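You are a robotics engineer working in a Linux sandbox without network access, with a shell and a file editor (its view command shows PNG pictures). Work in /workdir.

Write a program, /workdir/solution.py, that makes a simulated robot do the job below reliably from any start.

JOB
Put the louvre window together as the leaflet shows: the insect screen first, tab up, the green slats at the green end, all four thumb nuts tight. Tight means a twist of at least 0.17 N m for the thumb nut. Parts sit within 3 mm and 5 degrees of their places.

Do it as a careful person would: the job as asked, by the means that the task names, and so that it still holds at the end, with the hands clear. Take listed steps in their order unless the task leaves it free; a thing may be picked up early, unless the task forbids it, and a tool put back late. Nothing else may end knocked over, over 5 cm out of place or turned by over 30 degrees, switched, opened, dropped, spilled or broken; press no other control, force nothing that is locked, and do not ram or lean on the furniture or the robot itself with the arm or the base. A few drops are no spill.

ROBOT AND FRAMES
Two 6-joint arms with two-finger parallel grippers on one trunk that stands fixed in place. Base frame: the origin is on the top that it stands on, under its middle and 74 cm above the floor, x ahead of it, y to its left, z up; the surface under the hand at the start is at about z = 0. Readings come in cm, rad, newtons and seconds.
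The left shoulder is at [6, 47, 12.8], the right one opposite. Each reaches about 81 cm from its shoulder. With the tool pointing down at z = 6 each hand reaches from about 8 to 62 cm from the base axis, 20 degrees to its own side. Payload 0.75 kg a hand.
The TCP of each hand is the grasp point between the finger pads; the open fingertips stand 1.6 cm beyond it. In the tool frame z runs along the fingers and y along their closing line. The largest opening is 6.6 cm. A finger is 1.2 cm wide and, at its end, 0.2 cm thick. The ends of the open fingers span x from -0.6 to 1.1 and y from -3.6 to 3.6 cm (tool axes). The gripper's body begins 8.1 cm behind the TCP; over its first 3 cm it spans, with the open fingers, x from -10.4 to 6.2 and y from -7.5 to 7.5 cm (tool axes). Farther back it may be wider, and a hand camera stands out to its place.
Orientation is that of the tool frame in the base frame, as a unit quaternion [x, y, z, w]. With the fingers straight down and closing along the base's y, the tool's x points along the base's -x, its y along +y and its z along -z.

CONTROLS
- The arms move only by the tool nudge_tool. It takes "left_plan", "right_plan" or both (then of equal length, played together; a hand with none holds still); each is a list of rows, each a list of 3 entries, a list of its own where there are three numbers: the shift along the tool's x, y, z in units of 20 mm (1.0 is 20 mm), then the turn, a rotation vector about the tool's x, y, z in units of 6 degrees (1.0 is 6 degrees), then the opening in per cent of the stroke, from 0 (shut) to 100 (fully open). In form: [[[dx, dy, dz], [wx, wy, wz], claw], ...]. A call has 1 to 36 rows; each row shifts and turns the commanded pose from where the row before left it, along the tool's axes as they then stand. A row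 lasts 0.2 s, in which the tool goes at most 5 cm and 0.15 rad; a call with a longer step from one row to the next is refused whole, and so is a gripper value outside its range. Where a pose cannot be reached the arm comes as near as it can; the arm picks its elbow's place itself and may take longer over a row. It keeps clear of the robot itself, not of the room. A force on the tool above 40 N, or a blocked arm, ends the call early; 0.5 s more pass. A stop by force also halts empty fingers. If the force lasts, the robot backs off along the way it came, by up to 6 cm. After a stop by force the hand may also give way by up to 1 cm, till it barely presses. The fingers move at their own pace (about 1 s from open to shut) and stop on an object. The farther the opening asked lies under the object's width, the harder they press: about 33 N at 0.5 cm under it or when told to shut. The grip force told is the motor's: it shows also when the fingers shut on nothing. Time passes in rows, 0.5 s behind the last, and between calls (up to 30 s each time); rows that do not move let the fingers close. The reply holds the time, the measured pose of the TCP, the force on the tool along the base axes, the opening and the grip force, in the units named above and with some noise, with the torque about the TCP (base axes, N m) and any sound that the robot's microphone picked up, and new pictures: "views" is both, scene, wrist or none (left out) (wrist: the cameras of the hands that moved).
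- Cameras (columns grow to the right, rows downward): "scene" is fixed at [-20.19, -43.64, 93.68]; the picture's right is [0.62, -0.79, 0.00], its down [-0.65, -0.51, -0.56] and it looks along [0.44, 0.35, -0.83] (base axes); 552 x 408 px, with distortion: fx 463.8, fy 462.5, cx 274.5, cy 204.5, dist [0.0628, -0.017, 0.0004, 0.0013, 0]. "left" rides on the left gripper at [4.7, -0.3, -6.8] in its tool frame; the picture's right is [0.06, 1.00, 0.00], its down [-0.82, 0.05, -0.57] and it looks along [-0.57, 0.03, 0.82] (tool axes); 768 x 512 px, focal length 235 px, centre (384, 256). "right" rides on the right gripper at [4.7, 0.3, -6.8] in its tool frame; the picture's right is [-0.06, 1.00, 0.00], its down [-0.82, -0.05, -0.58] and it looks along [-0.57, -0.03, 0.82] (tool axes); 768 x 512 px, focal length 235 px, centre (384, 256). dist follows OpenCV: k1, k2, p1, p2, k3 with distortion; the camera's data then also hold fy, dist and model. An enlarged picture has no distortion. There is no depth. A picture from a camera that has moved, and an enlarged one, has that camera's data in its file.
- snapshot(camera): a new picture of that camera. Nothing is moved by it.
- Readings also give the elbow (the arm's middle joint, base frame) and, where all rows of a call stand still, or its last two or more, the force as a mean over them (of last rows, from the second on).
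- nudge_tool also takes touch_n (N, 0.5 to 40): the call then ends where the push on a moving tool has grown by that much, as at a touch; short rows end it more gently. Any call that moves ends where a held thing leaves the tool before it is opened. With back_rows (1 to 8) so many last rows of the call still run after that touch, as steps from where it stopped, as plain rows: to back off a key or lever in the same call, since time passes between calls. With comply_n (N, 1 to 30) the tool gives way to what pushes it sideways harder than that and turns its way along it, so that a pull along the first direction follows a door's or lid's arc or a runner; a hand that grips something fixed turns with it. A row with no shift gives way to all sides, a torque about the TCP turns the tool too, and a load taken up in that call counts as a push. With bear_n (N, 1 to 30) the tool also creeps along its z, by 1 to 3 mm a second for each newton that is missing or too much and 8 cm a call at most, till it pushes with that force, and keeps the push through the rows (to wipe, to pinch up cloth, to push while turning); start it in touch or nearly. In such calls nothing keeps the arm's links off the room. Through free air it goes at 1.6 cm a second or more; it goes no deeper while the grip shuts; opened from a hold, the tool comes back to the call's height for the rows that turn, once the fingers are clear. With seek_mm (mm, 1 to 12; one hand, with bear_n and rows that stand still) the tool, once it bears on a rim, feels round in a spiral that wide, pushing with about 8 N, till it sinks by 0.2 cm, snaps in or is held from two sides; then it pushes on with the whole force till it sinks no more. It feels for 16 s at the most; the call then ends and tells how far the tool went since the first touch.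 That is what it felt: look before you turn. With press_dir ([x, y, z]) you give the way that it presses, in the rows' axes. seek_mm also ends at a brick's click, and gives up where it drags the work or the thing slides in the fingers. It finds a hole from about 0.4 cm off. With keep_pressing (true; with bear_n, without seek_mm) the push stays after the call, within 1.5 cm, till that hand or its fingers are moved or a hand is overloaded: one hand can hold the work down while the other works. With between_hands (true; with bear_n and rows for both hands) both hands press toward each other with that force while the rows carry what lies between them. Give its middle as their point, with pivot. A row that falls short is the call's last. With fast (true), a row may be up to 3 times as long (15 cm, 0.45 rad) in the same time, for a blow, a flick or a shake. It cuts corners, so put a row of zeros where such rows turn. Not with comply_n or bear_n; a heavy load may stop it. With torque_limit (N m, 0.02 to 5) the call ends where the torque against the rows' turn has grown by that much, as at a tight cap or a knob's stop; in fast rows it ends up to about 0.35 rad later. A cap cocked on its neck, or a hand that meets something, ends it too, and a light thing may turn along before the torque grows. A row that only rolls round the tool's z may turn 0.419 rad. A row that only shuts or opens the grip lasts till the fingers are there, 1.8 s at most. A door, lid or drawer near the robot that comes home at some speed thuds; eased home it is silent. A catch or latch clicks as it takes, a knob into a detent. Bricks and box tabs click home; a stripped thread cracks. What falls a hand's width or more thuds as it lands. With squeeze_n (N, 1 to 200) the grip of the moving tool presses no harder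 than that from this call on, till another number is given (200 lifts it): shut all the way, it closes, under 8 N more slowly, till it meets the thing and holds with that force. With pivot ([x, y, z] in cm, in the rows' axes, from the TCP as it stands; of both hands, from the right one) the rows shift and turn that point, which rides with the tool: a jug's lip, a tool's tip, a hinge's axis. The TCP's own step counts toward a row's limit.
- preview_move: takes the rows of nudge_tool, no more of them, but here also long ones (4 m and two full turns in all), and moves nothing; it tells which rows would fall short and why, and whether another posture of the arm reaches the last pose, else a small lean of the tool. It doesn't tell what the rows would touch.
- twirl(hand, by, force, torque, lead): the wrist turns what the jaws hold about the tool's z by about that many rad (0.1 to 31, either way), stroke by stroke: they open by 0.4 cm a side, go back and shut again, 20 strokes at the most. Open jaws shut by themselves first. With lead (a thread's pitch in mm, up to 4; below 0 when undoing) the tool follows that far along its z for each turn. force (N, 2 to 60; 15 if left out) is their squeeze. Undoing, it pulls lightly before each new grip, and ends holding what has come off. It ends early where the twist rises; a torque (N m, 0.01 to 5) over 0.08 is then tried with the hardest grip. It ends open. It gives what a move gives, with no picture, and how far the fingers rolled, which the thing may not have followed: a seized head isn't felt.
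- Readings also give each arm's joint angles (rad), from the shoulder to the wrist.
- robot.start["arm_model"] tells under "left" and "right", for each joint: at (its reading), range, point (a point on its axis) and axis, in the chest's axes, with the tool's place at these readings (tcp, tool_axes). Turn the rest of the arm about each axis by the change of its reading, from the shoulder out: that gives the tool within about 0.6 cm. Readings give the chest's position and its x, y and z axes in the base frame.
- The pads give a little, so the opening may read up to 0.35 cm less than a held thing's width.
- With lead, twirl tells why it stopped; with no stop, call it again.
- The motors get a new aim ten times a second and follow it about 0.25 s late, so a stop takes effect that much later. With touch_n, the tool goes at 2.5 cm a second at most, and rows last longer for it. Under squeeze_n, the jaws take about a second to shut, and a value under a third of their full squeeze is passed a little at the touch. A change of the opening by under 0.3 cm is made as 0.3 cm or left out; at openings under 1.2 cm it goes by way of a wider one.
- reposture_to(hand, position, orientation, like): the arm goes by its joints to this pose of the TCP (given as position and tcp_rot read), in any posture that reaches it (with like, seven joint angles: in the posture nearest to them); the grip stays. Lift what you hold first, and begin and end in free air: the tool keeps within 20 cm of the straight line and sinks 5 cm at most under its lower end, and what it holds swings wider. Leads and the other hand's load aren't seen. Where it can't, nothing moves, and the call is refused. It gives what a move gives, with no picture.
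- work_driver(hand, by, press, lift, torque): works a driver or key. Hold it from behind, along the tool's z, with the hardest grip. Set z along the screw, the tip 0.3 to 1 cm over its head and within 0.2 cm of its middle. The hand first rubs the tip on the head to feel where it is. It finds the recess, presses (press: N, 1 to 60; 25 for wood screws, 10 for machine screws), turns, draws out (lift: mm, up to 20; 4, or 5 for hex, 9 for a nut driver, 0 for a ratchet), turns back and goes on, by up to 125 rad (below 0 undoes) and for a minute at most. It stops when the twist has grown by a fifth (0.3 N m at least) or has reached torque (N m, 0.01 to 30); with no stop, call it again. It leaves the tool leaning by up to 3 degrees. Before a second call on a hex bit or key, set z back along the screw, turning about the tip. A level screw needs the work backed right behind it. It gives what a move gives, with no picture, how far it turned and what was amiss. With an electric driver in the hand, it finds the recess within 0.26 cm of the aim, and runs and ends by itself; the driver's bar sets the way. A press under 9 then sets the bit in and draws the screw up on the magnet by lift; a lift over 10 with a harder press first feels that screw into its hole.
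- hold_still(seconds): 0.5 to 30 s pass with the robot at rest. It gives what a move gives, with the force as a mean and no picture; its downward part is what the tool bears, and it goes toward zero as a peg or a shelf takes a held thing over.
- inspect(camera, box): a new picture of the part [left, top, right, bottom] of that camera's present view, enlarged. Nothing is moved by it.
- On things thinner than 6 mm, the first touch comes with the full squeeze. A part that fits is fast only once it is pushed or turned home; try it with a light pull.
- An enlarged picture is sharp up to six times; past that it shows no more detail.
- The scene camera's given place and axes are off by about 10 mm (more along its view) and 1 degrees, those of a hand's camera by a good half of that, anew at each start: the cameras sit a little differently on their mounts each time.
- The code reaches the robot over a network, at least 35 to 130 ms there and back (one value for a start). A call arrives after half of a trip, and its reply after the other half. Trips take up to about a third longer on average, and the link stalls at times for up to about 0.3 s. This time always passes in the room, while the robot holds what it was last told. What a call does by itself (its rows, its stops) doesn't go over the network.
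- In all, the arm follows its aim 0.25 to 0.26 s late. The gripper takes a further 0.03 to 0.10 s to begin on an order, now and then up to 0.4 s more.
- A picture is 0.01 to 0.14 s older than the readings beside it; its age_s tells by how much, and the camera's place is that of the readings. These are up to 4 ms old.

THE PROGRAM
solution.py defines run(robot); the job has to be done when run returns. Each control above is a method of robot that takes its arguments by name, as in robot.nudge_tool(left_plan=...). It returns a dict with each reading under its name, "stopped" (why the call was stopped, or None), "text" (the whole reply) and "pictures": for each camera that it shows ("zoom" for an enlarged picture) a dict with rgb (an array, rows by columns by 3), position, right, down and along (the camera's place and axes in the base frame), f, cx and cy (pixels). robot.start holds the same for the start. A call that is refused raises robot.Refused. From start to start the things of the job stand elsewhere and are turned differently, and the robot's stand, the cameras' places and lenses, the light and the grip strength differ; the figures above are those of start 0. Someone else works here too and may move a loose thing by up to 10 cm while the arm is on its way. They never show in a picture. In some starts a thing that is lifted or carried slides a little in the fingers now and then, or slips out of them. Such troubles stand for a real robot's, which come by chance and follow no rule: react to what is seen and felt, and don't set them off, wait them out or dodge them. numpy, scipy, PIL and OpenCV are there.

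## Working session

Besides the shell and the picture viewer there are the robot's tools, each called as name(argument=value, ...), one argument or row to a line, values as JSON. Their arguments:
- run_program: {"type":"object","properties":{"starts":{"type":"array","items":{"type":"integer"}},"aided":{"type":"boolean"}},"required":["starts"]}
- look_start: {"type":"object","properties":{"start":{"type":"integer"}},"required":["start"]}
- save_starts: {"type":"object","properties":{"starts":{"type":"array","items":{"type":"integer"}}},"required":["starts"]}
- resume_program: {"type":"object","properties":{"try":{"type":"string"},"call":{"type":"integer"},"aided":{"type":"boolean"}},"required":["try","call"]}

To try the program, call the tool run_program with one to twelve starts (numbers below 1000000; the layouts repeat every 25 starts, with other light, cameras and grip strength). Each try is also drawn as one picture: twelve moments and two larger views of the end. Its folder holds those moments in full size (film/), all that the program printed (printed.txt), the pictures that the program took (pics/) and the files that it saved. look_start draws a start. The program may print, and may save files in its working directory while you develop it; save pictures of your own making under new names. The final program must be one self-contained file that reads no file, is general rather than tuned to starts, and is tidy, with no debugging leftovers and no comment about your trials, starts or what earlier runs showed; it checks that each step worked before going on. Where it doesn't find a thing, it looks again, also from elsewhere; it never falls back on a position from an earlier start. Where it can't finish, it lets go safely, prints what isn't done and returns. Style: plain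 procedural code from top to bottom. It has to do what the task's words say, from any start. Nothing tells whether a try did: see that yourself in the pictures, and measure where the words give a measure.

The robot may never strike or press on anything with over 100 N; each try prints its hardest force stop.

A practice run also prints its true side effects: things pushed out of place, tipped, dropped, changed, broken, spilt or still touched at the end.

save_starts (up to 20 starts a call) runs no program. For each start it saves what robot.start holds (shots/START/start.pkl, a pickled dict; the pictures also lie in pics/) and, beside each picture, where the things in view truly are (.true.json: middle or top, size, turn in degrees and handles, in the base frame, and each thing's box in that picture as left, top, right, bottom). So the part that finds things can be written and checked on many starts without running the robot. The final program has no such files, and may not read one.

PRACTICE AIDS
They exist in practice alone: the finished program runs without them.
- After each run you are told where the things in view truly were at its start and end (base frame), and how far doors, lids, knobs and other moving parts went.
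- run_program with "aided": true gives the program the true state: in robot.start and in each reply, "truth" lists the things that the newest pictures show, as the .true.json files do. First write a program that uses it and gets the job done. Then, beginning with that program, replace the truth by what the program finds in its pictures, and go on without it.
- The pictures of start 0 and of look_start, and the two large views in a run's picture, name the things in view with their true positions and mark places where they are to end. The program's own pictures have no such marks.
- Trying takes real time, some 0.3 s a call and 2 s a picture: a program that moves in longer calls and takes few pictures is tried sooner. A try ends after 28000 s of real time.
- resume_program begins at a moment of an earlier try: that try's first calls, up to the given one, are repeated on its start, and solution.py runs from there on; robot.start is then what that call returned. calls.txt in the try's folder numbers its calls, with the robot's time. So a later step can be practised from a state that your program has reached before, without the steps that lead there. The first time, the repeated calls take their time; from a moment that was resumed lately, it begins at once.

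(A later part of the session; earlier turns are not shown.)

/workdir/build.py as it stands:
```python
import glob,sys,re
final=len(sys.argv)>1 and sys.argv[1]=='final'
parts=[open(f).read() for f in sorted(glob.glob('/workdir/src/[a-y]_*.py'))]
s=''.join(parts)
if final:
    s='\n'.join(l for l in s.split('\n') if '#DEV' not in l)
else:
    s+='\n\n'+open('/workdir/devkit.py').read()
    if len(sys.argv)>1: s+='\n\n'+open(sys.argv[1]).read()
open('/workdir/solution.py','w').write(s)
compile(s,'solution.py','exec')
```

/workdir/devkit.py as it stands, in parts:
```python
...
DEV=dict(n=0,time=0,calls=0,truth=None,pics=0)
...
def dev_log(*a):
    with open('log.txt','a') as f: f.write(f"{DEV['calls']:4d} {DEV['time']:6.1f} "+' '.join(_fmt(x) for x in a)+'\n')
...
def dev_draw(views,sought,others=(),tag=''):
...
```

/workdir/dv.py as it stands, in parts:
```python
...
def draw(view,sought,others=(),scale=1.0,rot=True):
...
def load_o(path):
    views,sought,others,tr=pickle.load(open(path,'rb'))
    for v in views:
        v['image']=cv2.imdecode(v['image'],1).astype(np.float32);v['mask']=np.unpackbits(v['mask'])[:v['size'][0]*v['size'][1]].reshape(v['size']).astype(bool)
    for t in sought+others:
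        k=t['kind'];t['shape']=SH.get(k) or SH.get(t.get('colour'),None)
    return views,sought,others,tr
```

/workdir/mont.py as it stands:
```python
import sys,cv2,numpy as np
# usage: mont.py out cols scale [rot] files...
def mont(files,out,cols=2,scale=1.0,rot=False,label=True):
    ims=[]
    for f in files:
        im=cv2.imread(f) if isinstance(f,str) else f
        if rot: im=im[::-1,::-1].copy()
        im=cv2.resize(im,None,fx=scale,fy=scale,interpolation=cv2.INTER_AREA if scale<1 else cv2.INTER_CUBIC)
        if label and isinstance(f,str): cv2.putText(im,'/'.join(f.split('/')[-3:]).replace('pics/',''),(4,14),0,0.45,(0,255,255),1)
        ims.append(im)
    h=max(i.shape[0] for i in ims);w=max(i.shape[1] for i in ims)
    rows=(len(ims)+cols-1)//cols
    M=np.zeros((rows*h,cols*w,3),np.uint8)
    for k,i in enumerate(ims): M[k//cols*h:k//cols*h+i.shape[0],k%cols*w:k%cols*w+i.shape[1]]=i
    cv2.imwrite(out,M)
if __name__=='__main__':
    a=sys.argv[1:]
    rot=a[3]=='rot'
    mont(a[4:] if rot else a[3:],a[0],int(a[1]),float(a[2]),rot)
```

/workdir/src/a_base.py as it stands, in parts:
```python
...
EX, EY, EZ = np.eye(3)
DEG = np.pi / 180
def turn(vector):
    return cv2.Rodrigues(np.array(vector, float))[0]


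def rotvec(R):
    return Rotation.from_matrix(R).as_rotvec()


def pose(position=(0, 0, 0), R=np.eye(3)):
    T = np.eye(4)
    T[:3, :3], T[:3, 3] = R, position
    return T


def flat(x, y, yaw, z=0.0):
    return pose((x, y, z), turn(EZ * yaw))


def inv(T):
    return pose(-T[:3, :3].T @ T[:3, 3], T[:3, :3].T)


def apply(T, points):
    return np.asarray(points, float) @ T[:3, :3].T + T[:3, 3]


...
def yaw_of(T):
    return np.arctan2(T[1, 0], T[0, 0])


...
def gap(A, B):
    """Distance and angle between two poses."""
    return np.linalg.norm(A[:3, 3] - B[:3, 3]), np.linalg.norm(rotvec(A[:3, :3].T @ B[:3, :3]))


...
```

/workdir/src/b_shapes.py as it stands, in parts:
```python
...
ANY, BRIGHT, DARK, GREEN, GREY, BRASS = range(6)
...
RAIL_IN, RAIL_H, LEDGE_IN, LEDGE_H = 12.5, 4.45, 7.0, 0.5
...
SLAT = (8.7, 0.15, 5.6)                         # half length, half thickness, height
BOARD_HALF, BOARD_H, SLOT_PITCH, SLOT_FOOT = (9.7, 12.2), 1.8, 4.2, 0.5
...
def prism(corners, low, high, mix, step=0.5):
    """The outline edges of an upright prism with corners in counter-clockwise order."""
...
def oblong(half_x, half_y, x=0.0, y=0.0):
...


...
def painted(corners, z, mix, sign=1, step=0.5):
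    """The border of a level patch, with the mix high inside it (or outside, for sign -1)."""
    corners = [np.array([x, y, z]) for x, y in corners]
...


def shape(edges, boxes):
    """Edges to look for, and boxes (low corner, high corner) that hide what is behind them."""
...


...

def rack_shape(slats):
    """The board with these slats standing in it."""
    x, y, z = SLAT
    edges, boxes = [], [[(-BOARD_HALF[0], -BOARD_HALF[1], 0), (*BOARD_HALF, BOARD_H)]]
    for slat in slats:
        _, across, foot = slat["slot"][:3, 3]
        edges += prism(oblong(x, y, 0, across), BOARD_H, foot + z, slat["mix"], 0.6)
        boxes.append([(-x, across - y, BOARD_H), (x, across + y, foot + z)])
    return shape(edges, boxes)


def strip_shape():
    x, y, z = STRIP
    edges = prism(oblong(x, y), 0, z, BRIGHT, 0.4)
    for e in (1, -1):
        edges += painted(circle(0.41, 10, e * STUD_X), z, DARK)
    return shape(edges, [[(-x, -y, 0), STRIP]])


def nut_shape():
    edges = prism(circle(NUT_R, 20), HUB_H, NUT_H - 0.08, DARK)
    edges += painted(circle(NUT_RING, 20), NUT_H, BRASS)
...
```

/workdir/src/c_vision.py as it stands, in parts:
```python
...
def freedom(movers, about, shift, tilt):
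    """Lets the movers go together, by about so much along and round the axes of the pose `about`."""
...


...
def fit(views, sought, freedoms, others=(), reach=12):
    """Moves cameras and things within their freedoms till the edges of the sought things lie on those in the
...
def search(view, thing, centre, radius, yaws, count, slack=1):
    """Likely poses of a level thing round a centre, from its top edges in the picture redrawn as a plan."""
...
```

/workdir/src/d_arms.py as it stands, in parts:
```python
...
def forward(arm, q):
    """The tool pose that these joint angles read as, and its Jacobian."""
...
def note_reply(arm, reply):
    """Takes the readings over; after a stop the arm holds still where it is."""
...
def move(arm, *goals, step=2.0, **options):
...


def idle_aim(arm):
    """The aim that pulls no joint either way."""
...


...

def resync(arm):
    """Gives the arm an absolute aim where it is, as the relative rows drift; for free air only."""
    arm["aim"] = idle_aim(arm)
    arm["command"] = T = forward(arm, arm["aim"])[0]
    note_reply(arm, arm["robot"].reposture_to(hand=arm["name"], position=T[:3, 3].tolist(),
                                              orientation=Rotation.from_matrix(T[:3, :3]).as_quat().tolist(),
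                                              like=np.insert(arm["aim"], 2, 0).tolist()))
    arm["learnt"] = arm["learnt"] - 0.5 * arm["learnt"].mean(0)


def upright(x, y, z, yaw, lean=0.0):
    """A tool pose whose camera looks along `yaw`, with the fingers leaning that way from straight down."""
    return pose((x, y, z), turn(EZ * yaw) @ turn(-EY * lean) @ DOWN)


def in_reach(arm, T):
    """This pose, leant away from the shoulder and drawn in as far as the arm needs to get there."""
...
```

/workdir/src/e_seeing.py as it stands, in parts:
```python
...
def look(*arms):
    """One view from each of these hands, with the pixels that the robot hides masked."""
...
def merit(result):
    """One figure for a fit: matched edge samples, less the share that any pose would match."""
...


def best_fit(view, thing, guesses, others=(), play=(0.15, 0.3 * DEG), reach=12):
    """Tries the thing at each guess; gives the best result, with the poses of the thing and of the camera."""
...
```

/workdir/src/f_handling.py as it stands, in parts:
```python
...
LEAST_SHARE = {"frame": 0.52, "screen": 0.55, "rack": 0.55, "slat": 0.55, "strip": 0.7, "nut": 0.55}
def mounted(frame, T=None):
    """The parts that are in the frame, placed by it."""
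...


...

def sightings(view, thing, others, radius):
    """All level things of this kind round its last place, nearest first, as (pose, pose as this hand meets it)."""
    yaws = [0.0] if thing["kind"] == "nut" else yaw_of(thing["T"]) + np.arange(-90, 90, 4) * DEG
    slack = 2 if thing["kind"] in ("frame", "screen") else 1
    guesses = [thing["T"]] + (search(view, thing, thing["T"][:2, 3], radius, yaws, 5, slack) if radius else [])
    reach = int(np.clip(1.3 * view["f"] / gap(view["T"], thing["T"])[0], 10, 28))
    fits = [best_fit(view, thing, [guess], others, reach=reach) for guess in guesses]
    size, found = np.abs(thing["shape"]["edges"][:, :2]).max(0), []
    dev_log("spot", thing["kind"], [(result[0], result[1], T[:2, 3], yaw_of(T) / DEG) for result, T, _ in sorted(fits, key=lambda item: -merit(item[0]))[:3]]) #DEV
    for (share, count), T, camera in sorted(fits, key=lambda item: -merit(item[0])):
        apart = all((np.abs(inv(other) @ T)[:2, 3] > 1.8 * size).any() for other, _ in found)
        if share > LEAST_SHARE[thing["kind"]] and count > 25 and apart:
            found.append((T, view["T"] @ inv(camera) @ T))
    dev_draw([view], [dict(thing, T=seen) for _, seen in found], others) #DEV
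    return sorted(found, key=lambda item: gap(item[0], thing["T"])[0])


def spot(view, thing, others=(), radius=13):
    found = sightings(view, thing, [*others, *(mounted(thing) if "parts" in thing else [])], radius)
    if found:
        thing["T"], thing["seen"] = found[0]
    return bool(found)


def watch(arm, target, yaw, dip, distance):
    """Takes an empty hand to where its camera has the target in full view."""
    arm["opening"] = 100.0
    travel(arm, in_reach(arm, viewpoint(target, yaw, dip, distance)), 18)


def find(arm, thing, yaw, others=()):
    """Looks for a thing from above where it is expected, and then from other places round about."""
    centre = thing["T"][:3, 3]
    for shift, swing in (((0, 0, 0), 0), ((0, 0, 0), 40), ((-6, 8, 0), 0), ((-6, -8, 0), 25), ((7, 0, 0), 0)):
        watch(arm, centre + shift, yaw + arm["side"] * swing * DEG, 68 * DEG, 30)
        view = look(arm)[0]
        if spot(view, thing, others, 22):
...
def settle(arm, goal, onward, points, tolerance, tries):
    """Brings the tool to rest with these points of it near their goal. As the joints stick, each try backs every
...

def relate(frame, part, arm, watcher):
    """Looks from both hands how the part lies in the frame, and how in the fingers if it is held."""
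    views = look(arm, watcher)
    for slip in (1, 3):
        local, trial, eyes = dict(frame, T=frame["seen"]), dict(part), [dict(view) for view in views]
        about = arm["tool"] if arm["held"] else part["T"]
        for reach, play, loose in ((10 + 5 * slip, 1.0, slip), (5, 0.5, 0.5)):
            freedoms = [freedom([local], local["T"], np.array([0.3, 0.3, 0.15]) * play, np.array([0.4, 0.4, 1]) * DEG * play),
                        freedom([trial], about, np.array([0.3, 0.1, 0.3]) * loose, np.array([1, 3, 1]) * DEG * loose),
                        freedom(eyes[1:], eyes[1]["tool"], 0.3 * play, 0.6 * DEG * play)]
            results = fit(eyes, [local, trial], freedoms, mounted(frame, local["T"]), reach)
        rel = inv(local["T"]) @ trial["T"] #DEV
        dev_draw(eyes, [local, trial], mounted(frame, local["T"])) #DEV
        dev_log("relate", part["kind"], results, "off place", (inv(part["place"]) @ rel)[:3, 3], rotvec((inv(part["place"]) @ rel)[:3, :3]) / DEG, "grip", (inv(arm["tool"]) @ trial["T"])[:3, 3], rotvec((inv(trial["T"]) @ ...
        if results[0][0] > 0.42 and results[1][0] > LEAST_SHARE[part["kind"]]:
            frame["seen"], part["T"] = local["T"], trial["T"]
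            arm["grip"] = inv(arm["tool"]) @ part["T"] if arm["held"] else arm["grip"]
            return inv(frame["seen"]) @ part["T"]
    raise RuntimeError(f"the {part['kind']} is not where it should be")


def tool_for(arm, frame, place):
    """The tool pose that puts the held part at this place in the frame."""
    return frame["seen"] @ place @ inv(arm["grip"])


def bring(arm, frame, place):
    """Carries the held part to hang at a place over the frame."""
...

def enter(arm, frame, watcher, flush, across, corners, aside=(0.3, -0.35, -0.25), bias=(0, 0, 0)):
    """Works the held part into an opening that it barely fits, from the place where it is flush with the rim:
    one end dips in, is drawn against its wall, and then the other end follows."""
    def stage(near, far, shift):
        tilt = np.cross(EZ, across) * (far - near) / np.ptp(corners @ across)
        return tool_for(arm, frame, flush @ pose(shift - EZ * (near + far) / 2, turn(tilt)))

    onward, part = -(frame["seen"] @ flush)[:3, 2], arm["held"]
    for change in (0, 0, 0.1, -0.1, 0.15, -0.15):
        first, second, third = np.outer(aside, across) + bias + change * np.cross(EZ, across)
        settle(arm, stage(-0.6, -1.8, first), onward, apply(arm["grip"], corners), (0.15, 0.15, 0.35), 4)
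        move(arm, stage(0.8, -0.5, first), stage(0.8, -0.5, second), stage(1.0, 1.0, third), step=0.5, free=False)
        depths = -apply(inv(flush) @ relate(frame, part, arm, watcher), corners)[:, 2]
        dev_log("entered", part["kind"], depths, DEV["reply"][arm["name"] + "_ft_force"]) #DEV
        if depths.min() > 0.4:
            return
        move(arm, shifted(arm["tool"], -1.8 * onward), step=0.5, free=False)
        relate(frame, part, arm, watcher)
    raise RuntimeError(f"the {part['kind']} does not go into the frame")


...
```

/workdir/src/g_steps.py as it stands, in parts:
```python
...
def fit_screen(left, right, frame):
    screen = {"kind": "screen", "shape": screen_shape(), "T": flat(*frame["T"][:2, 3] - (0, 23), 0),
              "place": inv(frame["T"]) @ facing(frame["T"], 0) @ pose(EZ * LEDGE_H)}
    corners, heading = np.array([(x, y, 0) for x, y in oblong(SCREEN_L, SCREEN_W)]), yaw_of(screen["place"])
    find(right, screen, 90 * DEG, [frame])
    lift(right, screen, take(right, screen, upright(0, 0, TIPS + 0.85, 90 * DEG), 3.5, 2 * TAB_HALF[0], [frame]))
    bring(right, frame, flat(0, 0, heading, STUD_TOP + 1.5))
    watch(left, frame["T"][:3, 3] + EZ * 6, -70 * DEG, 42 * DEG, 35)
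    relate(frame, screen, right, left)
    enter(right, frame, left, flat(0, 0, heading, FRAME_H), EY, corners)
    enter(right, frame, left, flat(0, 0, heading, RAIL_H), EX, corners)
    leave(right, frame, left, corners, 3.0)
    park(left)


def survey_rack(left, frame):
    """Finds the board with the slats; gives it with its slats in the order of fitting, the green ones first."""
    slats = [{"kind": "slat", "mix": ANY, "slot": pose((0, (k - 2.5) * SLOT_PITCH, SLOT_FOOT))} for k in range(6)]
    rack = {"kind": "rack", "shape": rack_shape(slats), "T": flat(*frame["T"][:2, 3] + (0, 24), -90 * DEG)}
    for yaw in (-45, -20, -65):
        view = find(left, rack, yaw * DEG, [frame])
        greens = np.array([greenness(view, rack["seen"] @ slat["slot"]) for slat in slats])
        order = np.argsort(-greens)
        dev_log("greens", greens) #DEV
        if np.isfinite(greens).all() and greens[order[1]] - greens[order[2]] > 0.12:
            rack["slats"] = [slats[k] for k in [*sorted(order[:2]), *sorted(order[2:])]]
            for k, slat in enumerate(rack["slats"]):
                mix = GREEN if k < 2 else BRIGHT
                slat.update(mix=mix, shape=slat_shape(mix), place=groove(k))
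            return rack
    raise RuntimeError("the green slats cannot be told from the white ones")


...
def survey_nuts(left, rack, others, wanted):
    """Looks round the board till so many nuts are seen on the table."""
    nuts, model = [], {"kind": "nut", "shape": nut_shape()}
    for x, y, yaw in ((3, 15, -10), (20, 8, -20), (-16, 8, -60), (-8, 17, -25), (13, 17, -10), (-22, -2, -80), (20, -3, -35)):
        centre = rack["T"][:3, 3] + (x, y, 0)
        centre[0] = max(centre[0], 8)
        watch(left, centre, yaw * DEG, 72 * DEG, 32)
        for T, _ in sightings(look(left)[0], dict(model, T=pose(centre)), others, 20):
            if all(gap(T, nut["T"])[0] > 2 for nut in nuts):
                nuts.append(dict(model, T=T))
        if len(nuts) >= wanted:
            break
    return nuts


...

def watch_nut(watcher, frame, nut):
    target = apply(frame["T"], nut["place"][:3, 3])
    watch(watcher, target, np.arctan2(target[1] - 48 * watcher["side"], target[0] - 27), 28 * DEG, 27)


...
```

View /workdir/v/a.png

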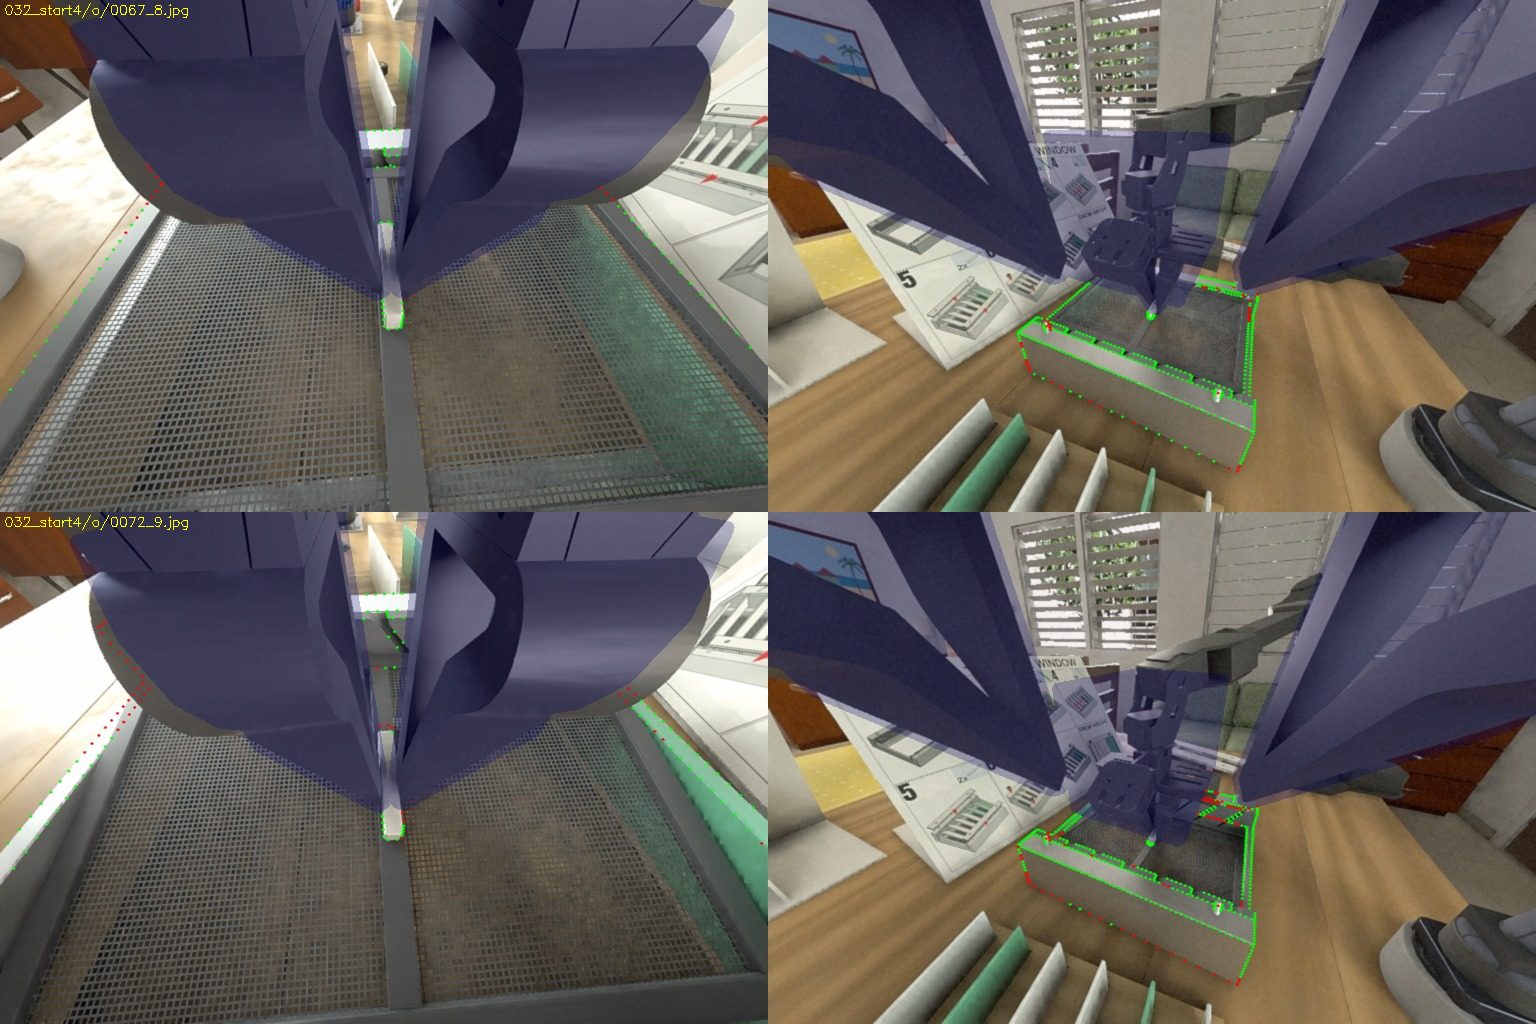

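```bash
cd /workdir && cat > t.py <<'E'
from dv import *
views,sought,others,tr=load_o(glob.glob('runs/032_start2/o/0209*.pkl')[0])
v=views[0]
def board(hl,hw,full=(3,5)):
    edges=painted(oblong(*BOARD_HALF),BOARD_H,ANY)
    boxes=[[(-BOARD_HALF[0], -BOARD_HALF[1], 0), (*BOARD_HALF, BOARD_H)]]
    for k in range(6):
        y=(k-2.5)*SLOT_PITCH
        if k in full:
            edges+=prism(oblong(SLAT[0],SLAT[1],0,y),BOARD_H,6.1,BRIGHT,0.6);boxes.append([(-8.7,y-.15,1.8),(8.7,y+.15,6.1)])
        else: edges+=painted(oblong(hl,hw,0,y),BOARD_H,DARK,step=0.6)
    return shape(edges,boxes)
for hl in (8.7,8.8,8.9,9.0):
  for hw in (0.17,0.2,0.23):
    t=dict(kind='rack',shape=board(hl,hw),T=flat(31.42,21.4,-89.4*DEG));e=dict(v)
    r=fit([e],[t],[freedom([t],t['T'],(.6,.6,0),(0,0,.05)),freedom([e],v['tool'],.15,.3*DEG)])
    print(hl,hw,r,t['T'][:2,3])
t=dict(kind='rack',shape=board(8.8,.2),T=flat(31.42,21.4,-89.4*DEG));e=dict(v)
r=fit([e],[t],[freedom([t],t['T'],(.6,.6,0),(0,0,.05)),freedom([e],v['tool'],.15,.3*DEG)])
cv2.imwrite('v/a.png',draw(e,[t],scale=2))
E
python3 t.py
```

```text
8.7 0.17 [(np.float64(0.7331020410902862), 374)] [31.38 21.43]
8.7 0.2 [(np.float64(0.8101206331426124), 375)] [31.38 21.42]
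8.7 0.23 [(np.float64(0.7420556755324814), 375)] [31.38 21.43]
8.8 0.17 [(np.float64(0.7369541953213385), 374)] [31.38 21.43]
8.8 0.2 [(np.float64(0.8154231914201495), 374)] [31.38 21.43]
8.8 0.23 [(np.float64(0.7457829397944542), 374)] [31.38 21.43]
8.9 0.17 [(np.float64(0.7397936819753222), 380)] [31.38 21.43]
8.9 0.2 [(np.float64(0.8188781034592424), 380)] [31.38 21.42]
8.9 0.23 [(np.float64(0.7482683441192584), 380)] [31.38 21.42]
9.0 0.17 [(np.float64(0.7348551652405669), 380)] [31.38 21.43]
9.0 0.2 [(np.float64(0.8144209721951117), 380)] [31.38 21.42]
9.0 0.23 [(np.float64(0.7440467939821453), 380)] [31.38 21.43]
```

View /workdir/v/a.png

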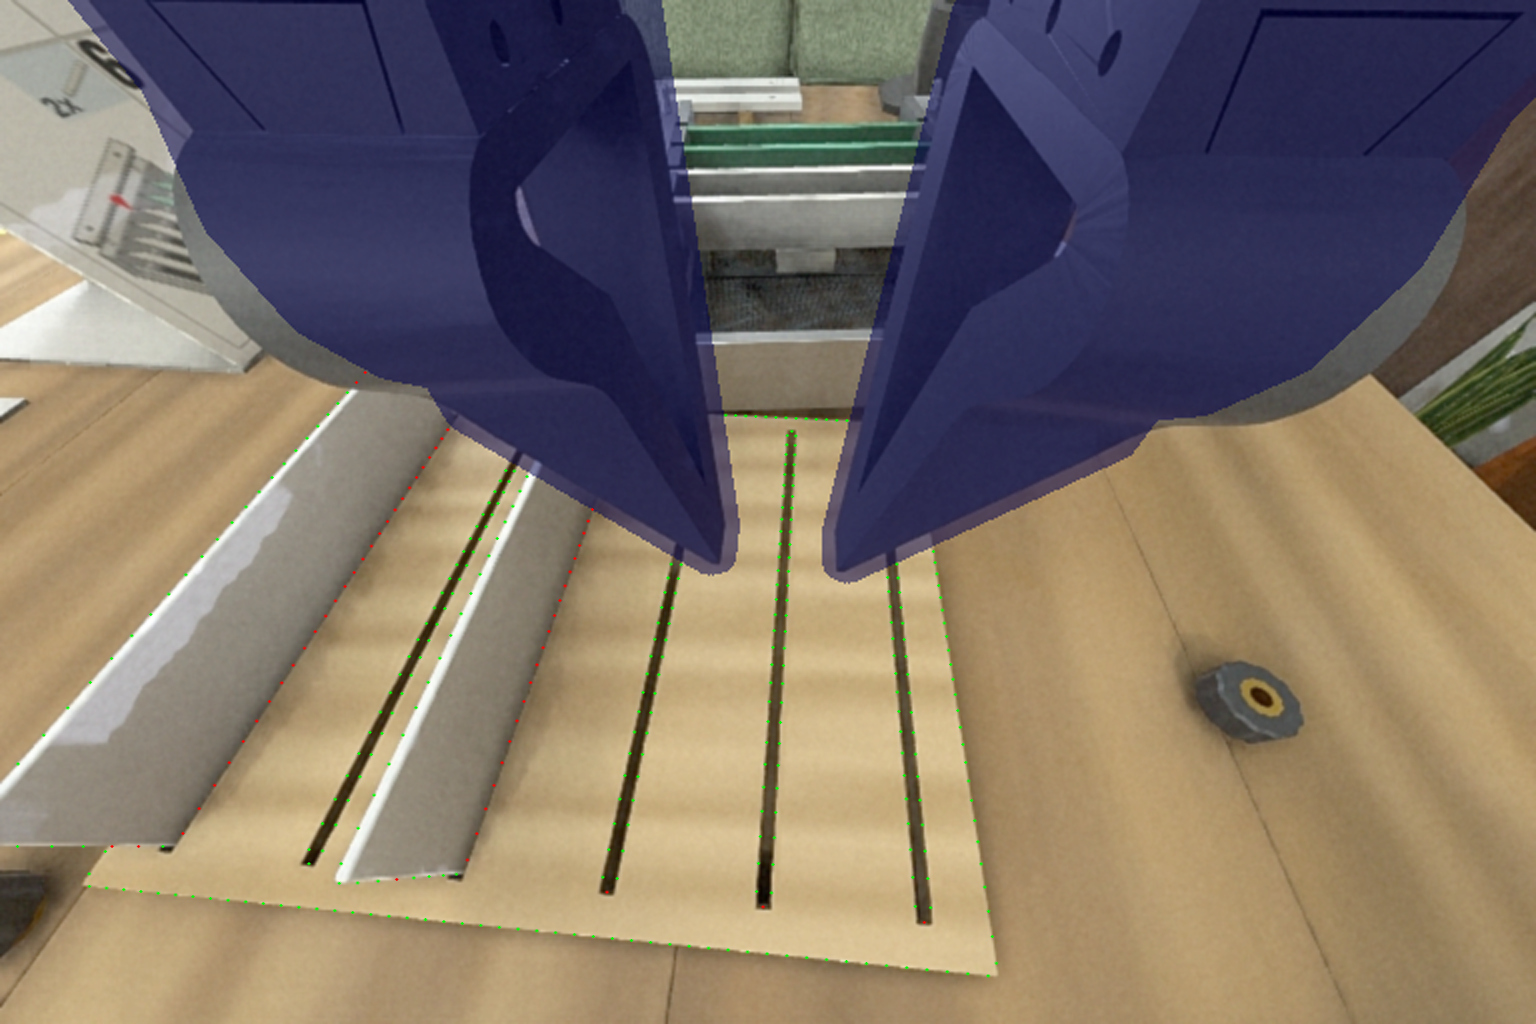

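```bash
cd /workdir && python3 - <<'E'
import re
def sub(p,a,b,n=1):
    s=open(p).read();assert s.count(a)>=1,(p,a);open(p,'w').write(s.replace(a,b))
def cut(p,a,b,new):
    s=open(p).read();i=s.index(a);j=s.index(b,i) if b else len(s);open(p,'w').write(s[:i]+new+s[j:])
open('ed.py','w').write('''def sub(p,a,b):
    p='/workdir/src/'+p;s=open(p).read();assert s.count(a)>=1,(p,a);open(p,'w').write(s.replace(a,b))
def cut(p,a,b,new):
    p='/workdir/src/'+p;s=open(p).read();i=s.index(a);j=s.index(b,i) if b else len(s);open(p,'w').write(s[:i]+new+s[j:])
''')
E
python3 - <<'E'
import sys;sys.path.insert(0,'/workdir')
from ed import *
cut('b_shapes.py','def rack_shape','def strip_shape','''def rack_shape(slats):
    """The board with these slats standing in it."""
    (x, y, z), standing = SLAT, {slat["number"]: slat["mix"] for slat in slats}
    edges, boxes = painted(oblong(*BOARD_HALF), BOARD_H, ANY, step=0.8), [[(-BOARD_HALF[0], -BOARD_HALF[1], 0), (*BOARD_HALF, BOARD_H)]]
    for number in range(6):
        across = slot(number)[1, 3]
        if number in standing:
            edges += prism(oblong(x, y, 0, across), BOARD_H, SLOT_FOOT + z, standing[number], 0.5)[::3]
            edges += prism(oblong(x, y, 0, across), BOARD_H, SLOT_FOOT + z, ANY, 0.5)[2::3]
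            boxes.append([(-x, across - y, BOARD_H), (x, across + y, SLOT_FOOT + z)])
        else:
            edges += painted(oblong(x + 0.2, y + 0.05, 0, across), BOARD_H, DARK, step=1.0)
    return shape(edges, boxes)


def slot(number):
    """The pose on the board of a slat in this slot."""
    return pose((0, (number - 2.5) * SLOT_PITCH, SLOT_FOOT))


''')
sub('g_steps.py','''{"kind": "slat", "mix": ANY, "slot": pose((0, (k - 2.5) * SLOT_PITCH, SLOT_FOOT))} for k in range(6)]''','''{"kind": "slat", "mix": ANY, "number": number} for number in range(6)]''')
sub('g_steps.py','slat["slot"]','slot(slat["number"])')
cut('d_arms.py','def resync','def upright','''def resync(arm):
    """Gives the arm an absolute aim where it is, as the relative rows drift; for free air only."""
    aim = idle_aim(arm)
    T = forward(arm, aim)[0]
    try:
        reply = arm["robot"].reposture_to(hand=arm["name"], position=T[:3, 3].tolist(), like=np.insert(aim, 2, 0).tolist(),
                                          orientation=Rotation.from_matrix(T[:3, :3]).as_quat().tolist())
    except arm["robot"].Refused:
        dev_log("NOTE resync refused", arm["name"], arm["tool"][:3, 3], arm["q"]) #DEV
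        DEV["calls"] += 1 #DEV
        return
    arm["aim"], arm["command"], arm["learnt"] = aim, T, arm["learnt"] - 0.5 * arm["learnt"].mean(0)
    note_reply(arm, reply)


''')
cut('f_handling.py','def sightings','def watch','''def sightings(view, thing, others, radius):
    """All level things of this kind round its last place, nearest first: (pose, pose as this hand meets it, match)."""
    yaws = [0.0] if thing["kind"] == "nut" else yaw_of(thing["T"]) + np.arange(-90, 90, 4) * DEG
    slack = 2 if thing["kind"] in ("frame", "screen") else 1
    guesses = [thing["T"]] + (search(view, thing, thing["T"][:2, 3], radius, yaws, 5, slack) if radius else [])
    reach = int(np.clip(1.3 * view["f"] / gap(view["T"], thing["T"])[0], 10, 28))
    fits = [best_fit(view, thing, [guess], others, reach=reach) for guess in guesses]
    size, found = np.abs(thing["shape"]["edges"][:, :2]).max(0), []
    dev_log("spot", thing["kind"], [(result[0], result[1], T[:2, 3], yaw_of(T) / DEG) for result, T, _ in sorted(fits, key=lambda item: -merit(item[0]))[:3]]) #DEV
    for (share, count), T, camera in sorted(fits, key=lambda item: -merit(item[0])):
        apart = all((np.abs(inv(other) @ T)[:2, 3] > 1.8 * size).any() for other, _, _ in found)
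        if share > LEAST_SHARE[thing["kind"]] and count > 20 and apart and not inside(T[:3, 3] + EZ * 0.3, others):
            found.append((T, view["T"] @ inv(camera) @ T, share))
    dev_draw([view], [dict(thing, T=seen) for _, seen, _ in found], others) #DEV
    return sorted(found, key=lambda item: gap(item[0], thing["T"])[0])


def inside(point, things):
    """Whether a point lies within the outer bounds of one of these things."""
    corners = [thing["shape"]["boxes"].reshape(-1, 3) for thing in things]
    return any((np.abs(apply(inv(thing["T"]), point) - (box.max(0) + box.min(0)) / 2) < np.ptp(box, axis=0) / 2).all()
               for thing, box in zip(things, corners))


def spot(view, thing, others=(), radius=13):
    """Places a thing by this view: where it was, or else anywhere within the radius."""
    others = [*others, *(mounted(thing) if "parts" in thing else [])]
    found = sightings(view, thing, others if "parts" not in thing else others, 0)
    if radius and not (found and found[0][2] > LEAST_SHARE[thing["kind"]] + 0.12):
        found = sightings(view, thing, others, radius)
    if found:
        thing["T"], thing["seen"], _ = found[0]
    return bool(found)


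''')
sub('f_handling.py','others if "parts" not in thing else others','others')
sub('f_handling.py','''and apart and not inside(T[:3, 3] + EZ * 0.3, others):''','''and apart and ("parts" in thing or not inside(T[:3, 3] + EZ * 0.3, others)):''')
sub('g_steps.py','for T, _ in sightings(','for T, _, _ in sightings(')
cut('f_handling.py','def relate','def tool_for','''def relate(frame, part, arm, watcher):
    """Looks from both hands how the part lies in the frame, and how in the fingers if it is held."""
    views, about, best = look(arm, watcher), arm["tool"] if arm["held"] else part["T"], None
    for slip, swing in ((1, 0), (3, 0), (2, 10), (2, -10)):
        local, eyes = dict(frame, T=frame["seen"]), [dict(view) for view in views]
        trial = dict(part, T=about @ pose(R=turn(EY * swing * DEG)) @ inv(about) @ part["T"])
        for reach, play, loose in ((10 + 5 * slip, 1.0, slip), (5, 0.5, 0.5)):
            freedoms = [freedom([local], local["T"], np.array([0.3, 0.3, 0.15]) * play, np.array([0.4, 0.4, 1]) * DEG * play),
                        freedom([trial], about, np.array([0.3, 0.1, 0.3]) * loose, np.array([1, 3, 1]) * DEG * loose),
                        freedom(eyes[1:], eyes[1]["tool"], 0.3 * play, 0.6 * DEG * play)]
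            results = fit(eyes, [local, trial], freedoms, mounted(frame, local["T"]), reach)
        rel = inv(local["T"]) @ trial["T"] #DEV
        if slip < 2: dev_draw(eyes, [local, trial], mounted(frame, local["T"])) #DEV
        dev_log("relate", part["kind"], results, "off place", (inv(part["place"]) @ rel)[:3, 3], rotvec((inv(part["place"]) @ rel)[:3, :3]) / DEG, "grip", (inv(arm["tool"]) @ trial["T"])[:3, 3], rotvec((inv(trial["T"]) @ part["T"])[:3, :3]) / DEG, "frame", local["T"][:3, 3], rotvec(local["T"][:3, :3]) / DEG) #DEV
        if results[0][0] > 0.42 and results[1][0] > (best[0] + 0.03 if best else LEAST_SHARE[part["kind"]]):
            best = (results[1][0], local["T"], trial["T"])
        if best and best[0] > LEAST_SHARE[part["kind"]] + 0.12:
            break
    if not best:
        raise RuntimeError(f"the {part['kind']} is not where it should be")
    _, frame["seen"], part["T"] = best
    if arm["held"]:
        arm["grip"] = inv(arm["tool"]) @ part["T"]
    return inv(frame["seen"]) @ part["T"]


''')
sub('f_handling.py','''def enter(arm, frame, watcher, flush, across, corners, aside=(0.3, -0.35, -0.25), bias=(0, 0, 0)):''','''def enter(arm, frame, watcher, flush, across, corners, aside=(0.3, -0.35, -0.25), bias=(0, 0, 0), guided=False):''')
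sub('f_handling.py','''        settle(arm, stage(-0.6, -1.8, first), onward, apply(arm["grip"], corners), (0.15, 0.15, 0.35), 4)
''','''        if guided:
            move(arm, stage(-0.6, -1.5, first), step=0.5, free=False)
        else:
            settle(arm, stage(-0.6, -1.8, first), onward, apply(arm["grip"], corners), (0.15, 0.15, 0.35), 4)
''')
sub('g_steps.py','flat(0, 0, heading, RAIL_H), EX, corners)','flat(0, 0, heading, RAIL_H), EX, corners, guided=True)')
E
cd /workdir && python3 build.py; grep -E "turned|spot frame" runs/032_start1/log.txt | cut -c1-150
```

```text
  91  189.4 spot frame ((0.74 240 [33.86 -9.20] 1.09) (0.74 240 [33.90 -9.20] 1.06) (0.74 240 [33.93 -9.22] 1.02))
  94  194.0 spot frame ((0.68 154 [33.95 -9.23] 0.93))
 103  214.4 spot frame ((0.67 615 [24.87 -11.12] -90.87) (0.67 614 [24.85 -11.18] -90.88) (0.67 612 [24.81 -11.26] -90.79))
 103  214.4 turned [24.87 -11.12] -90.87 goal [25.00 -10.38]
```

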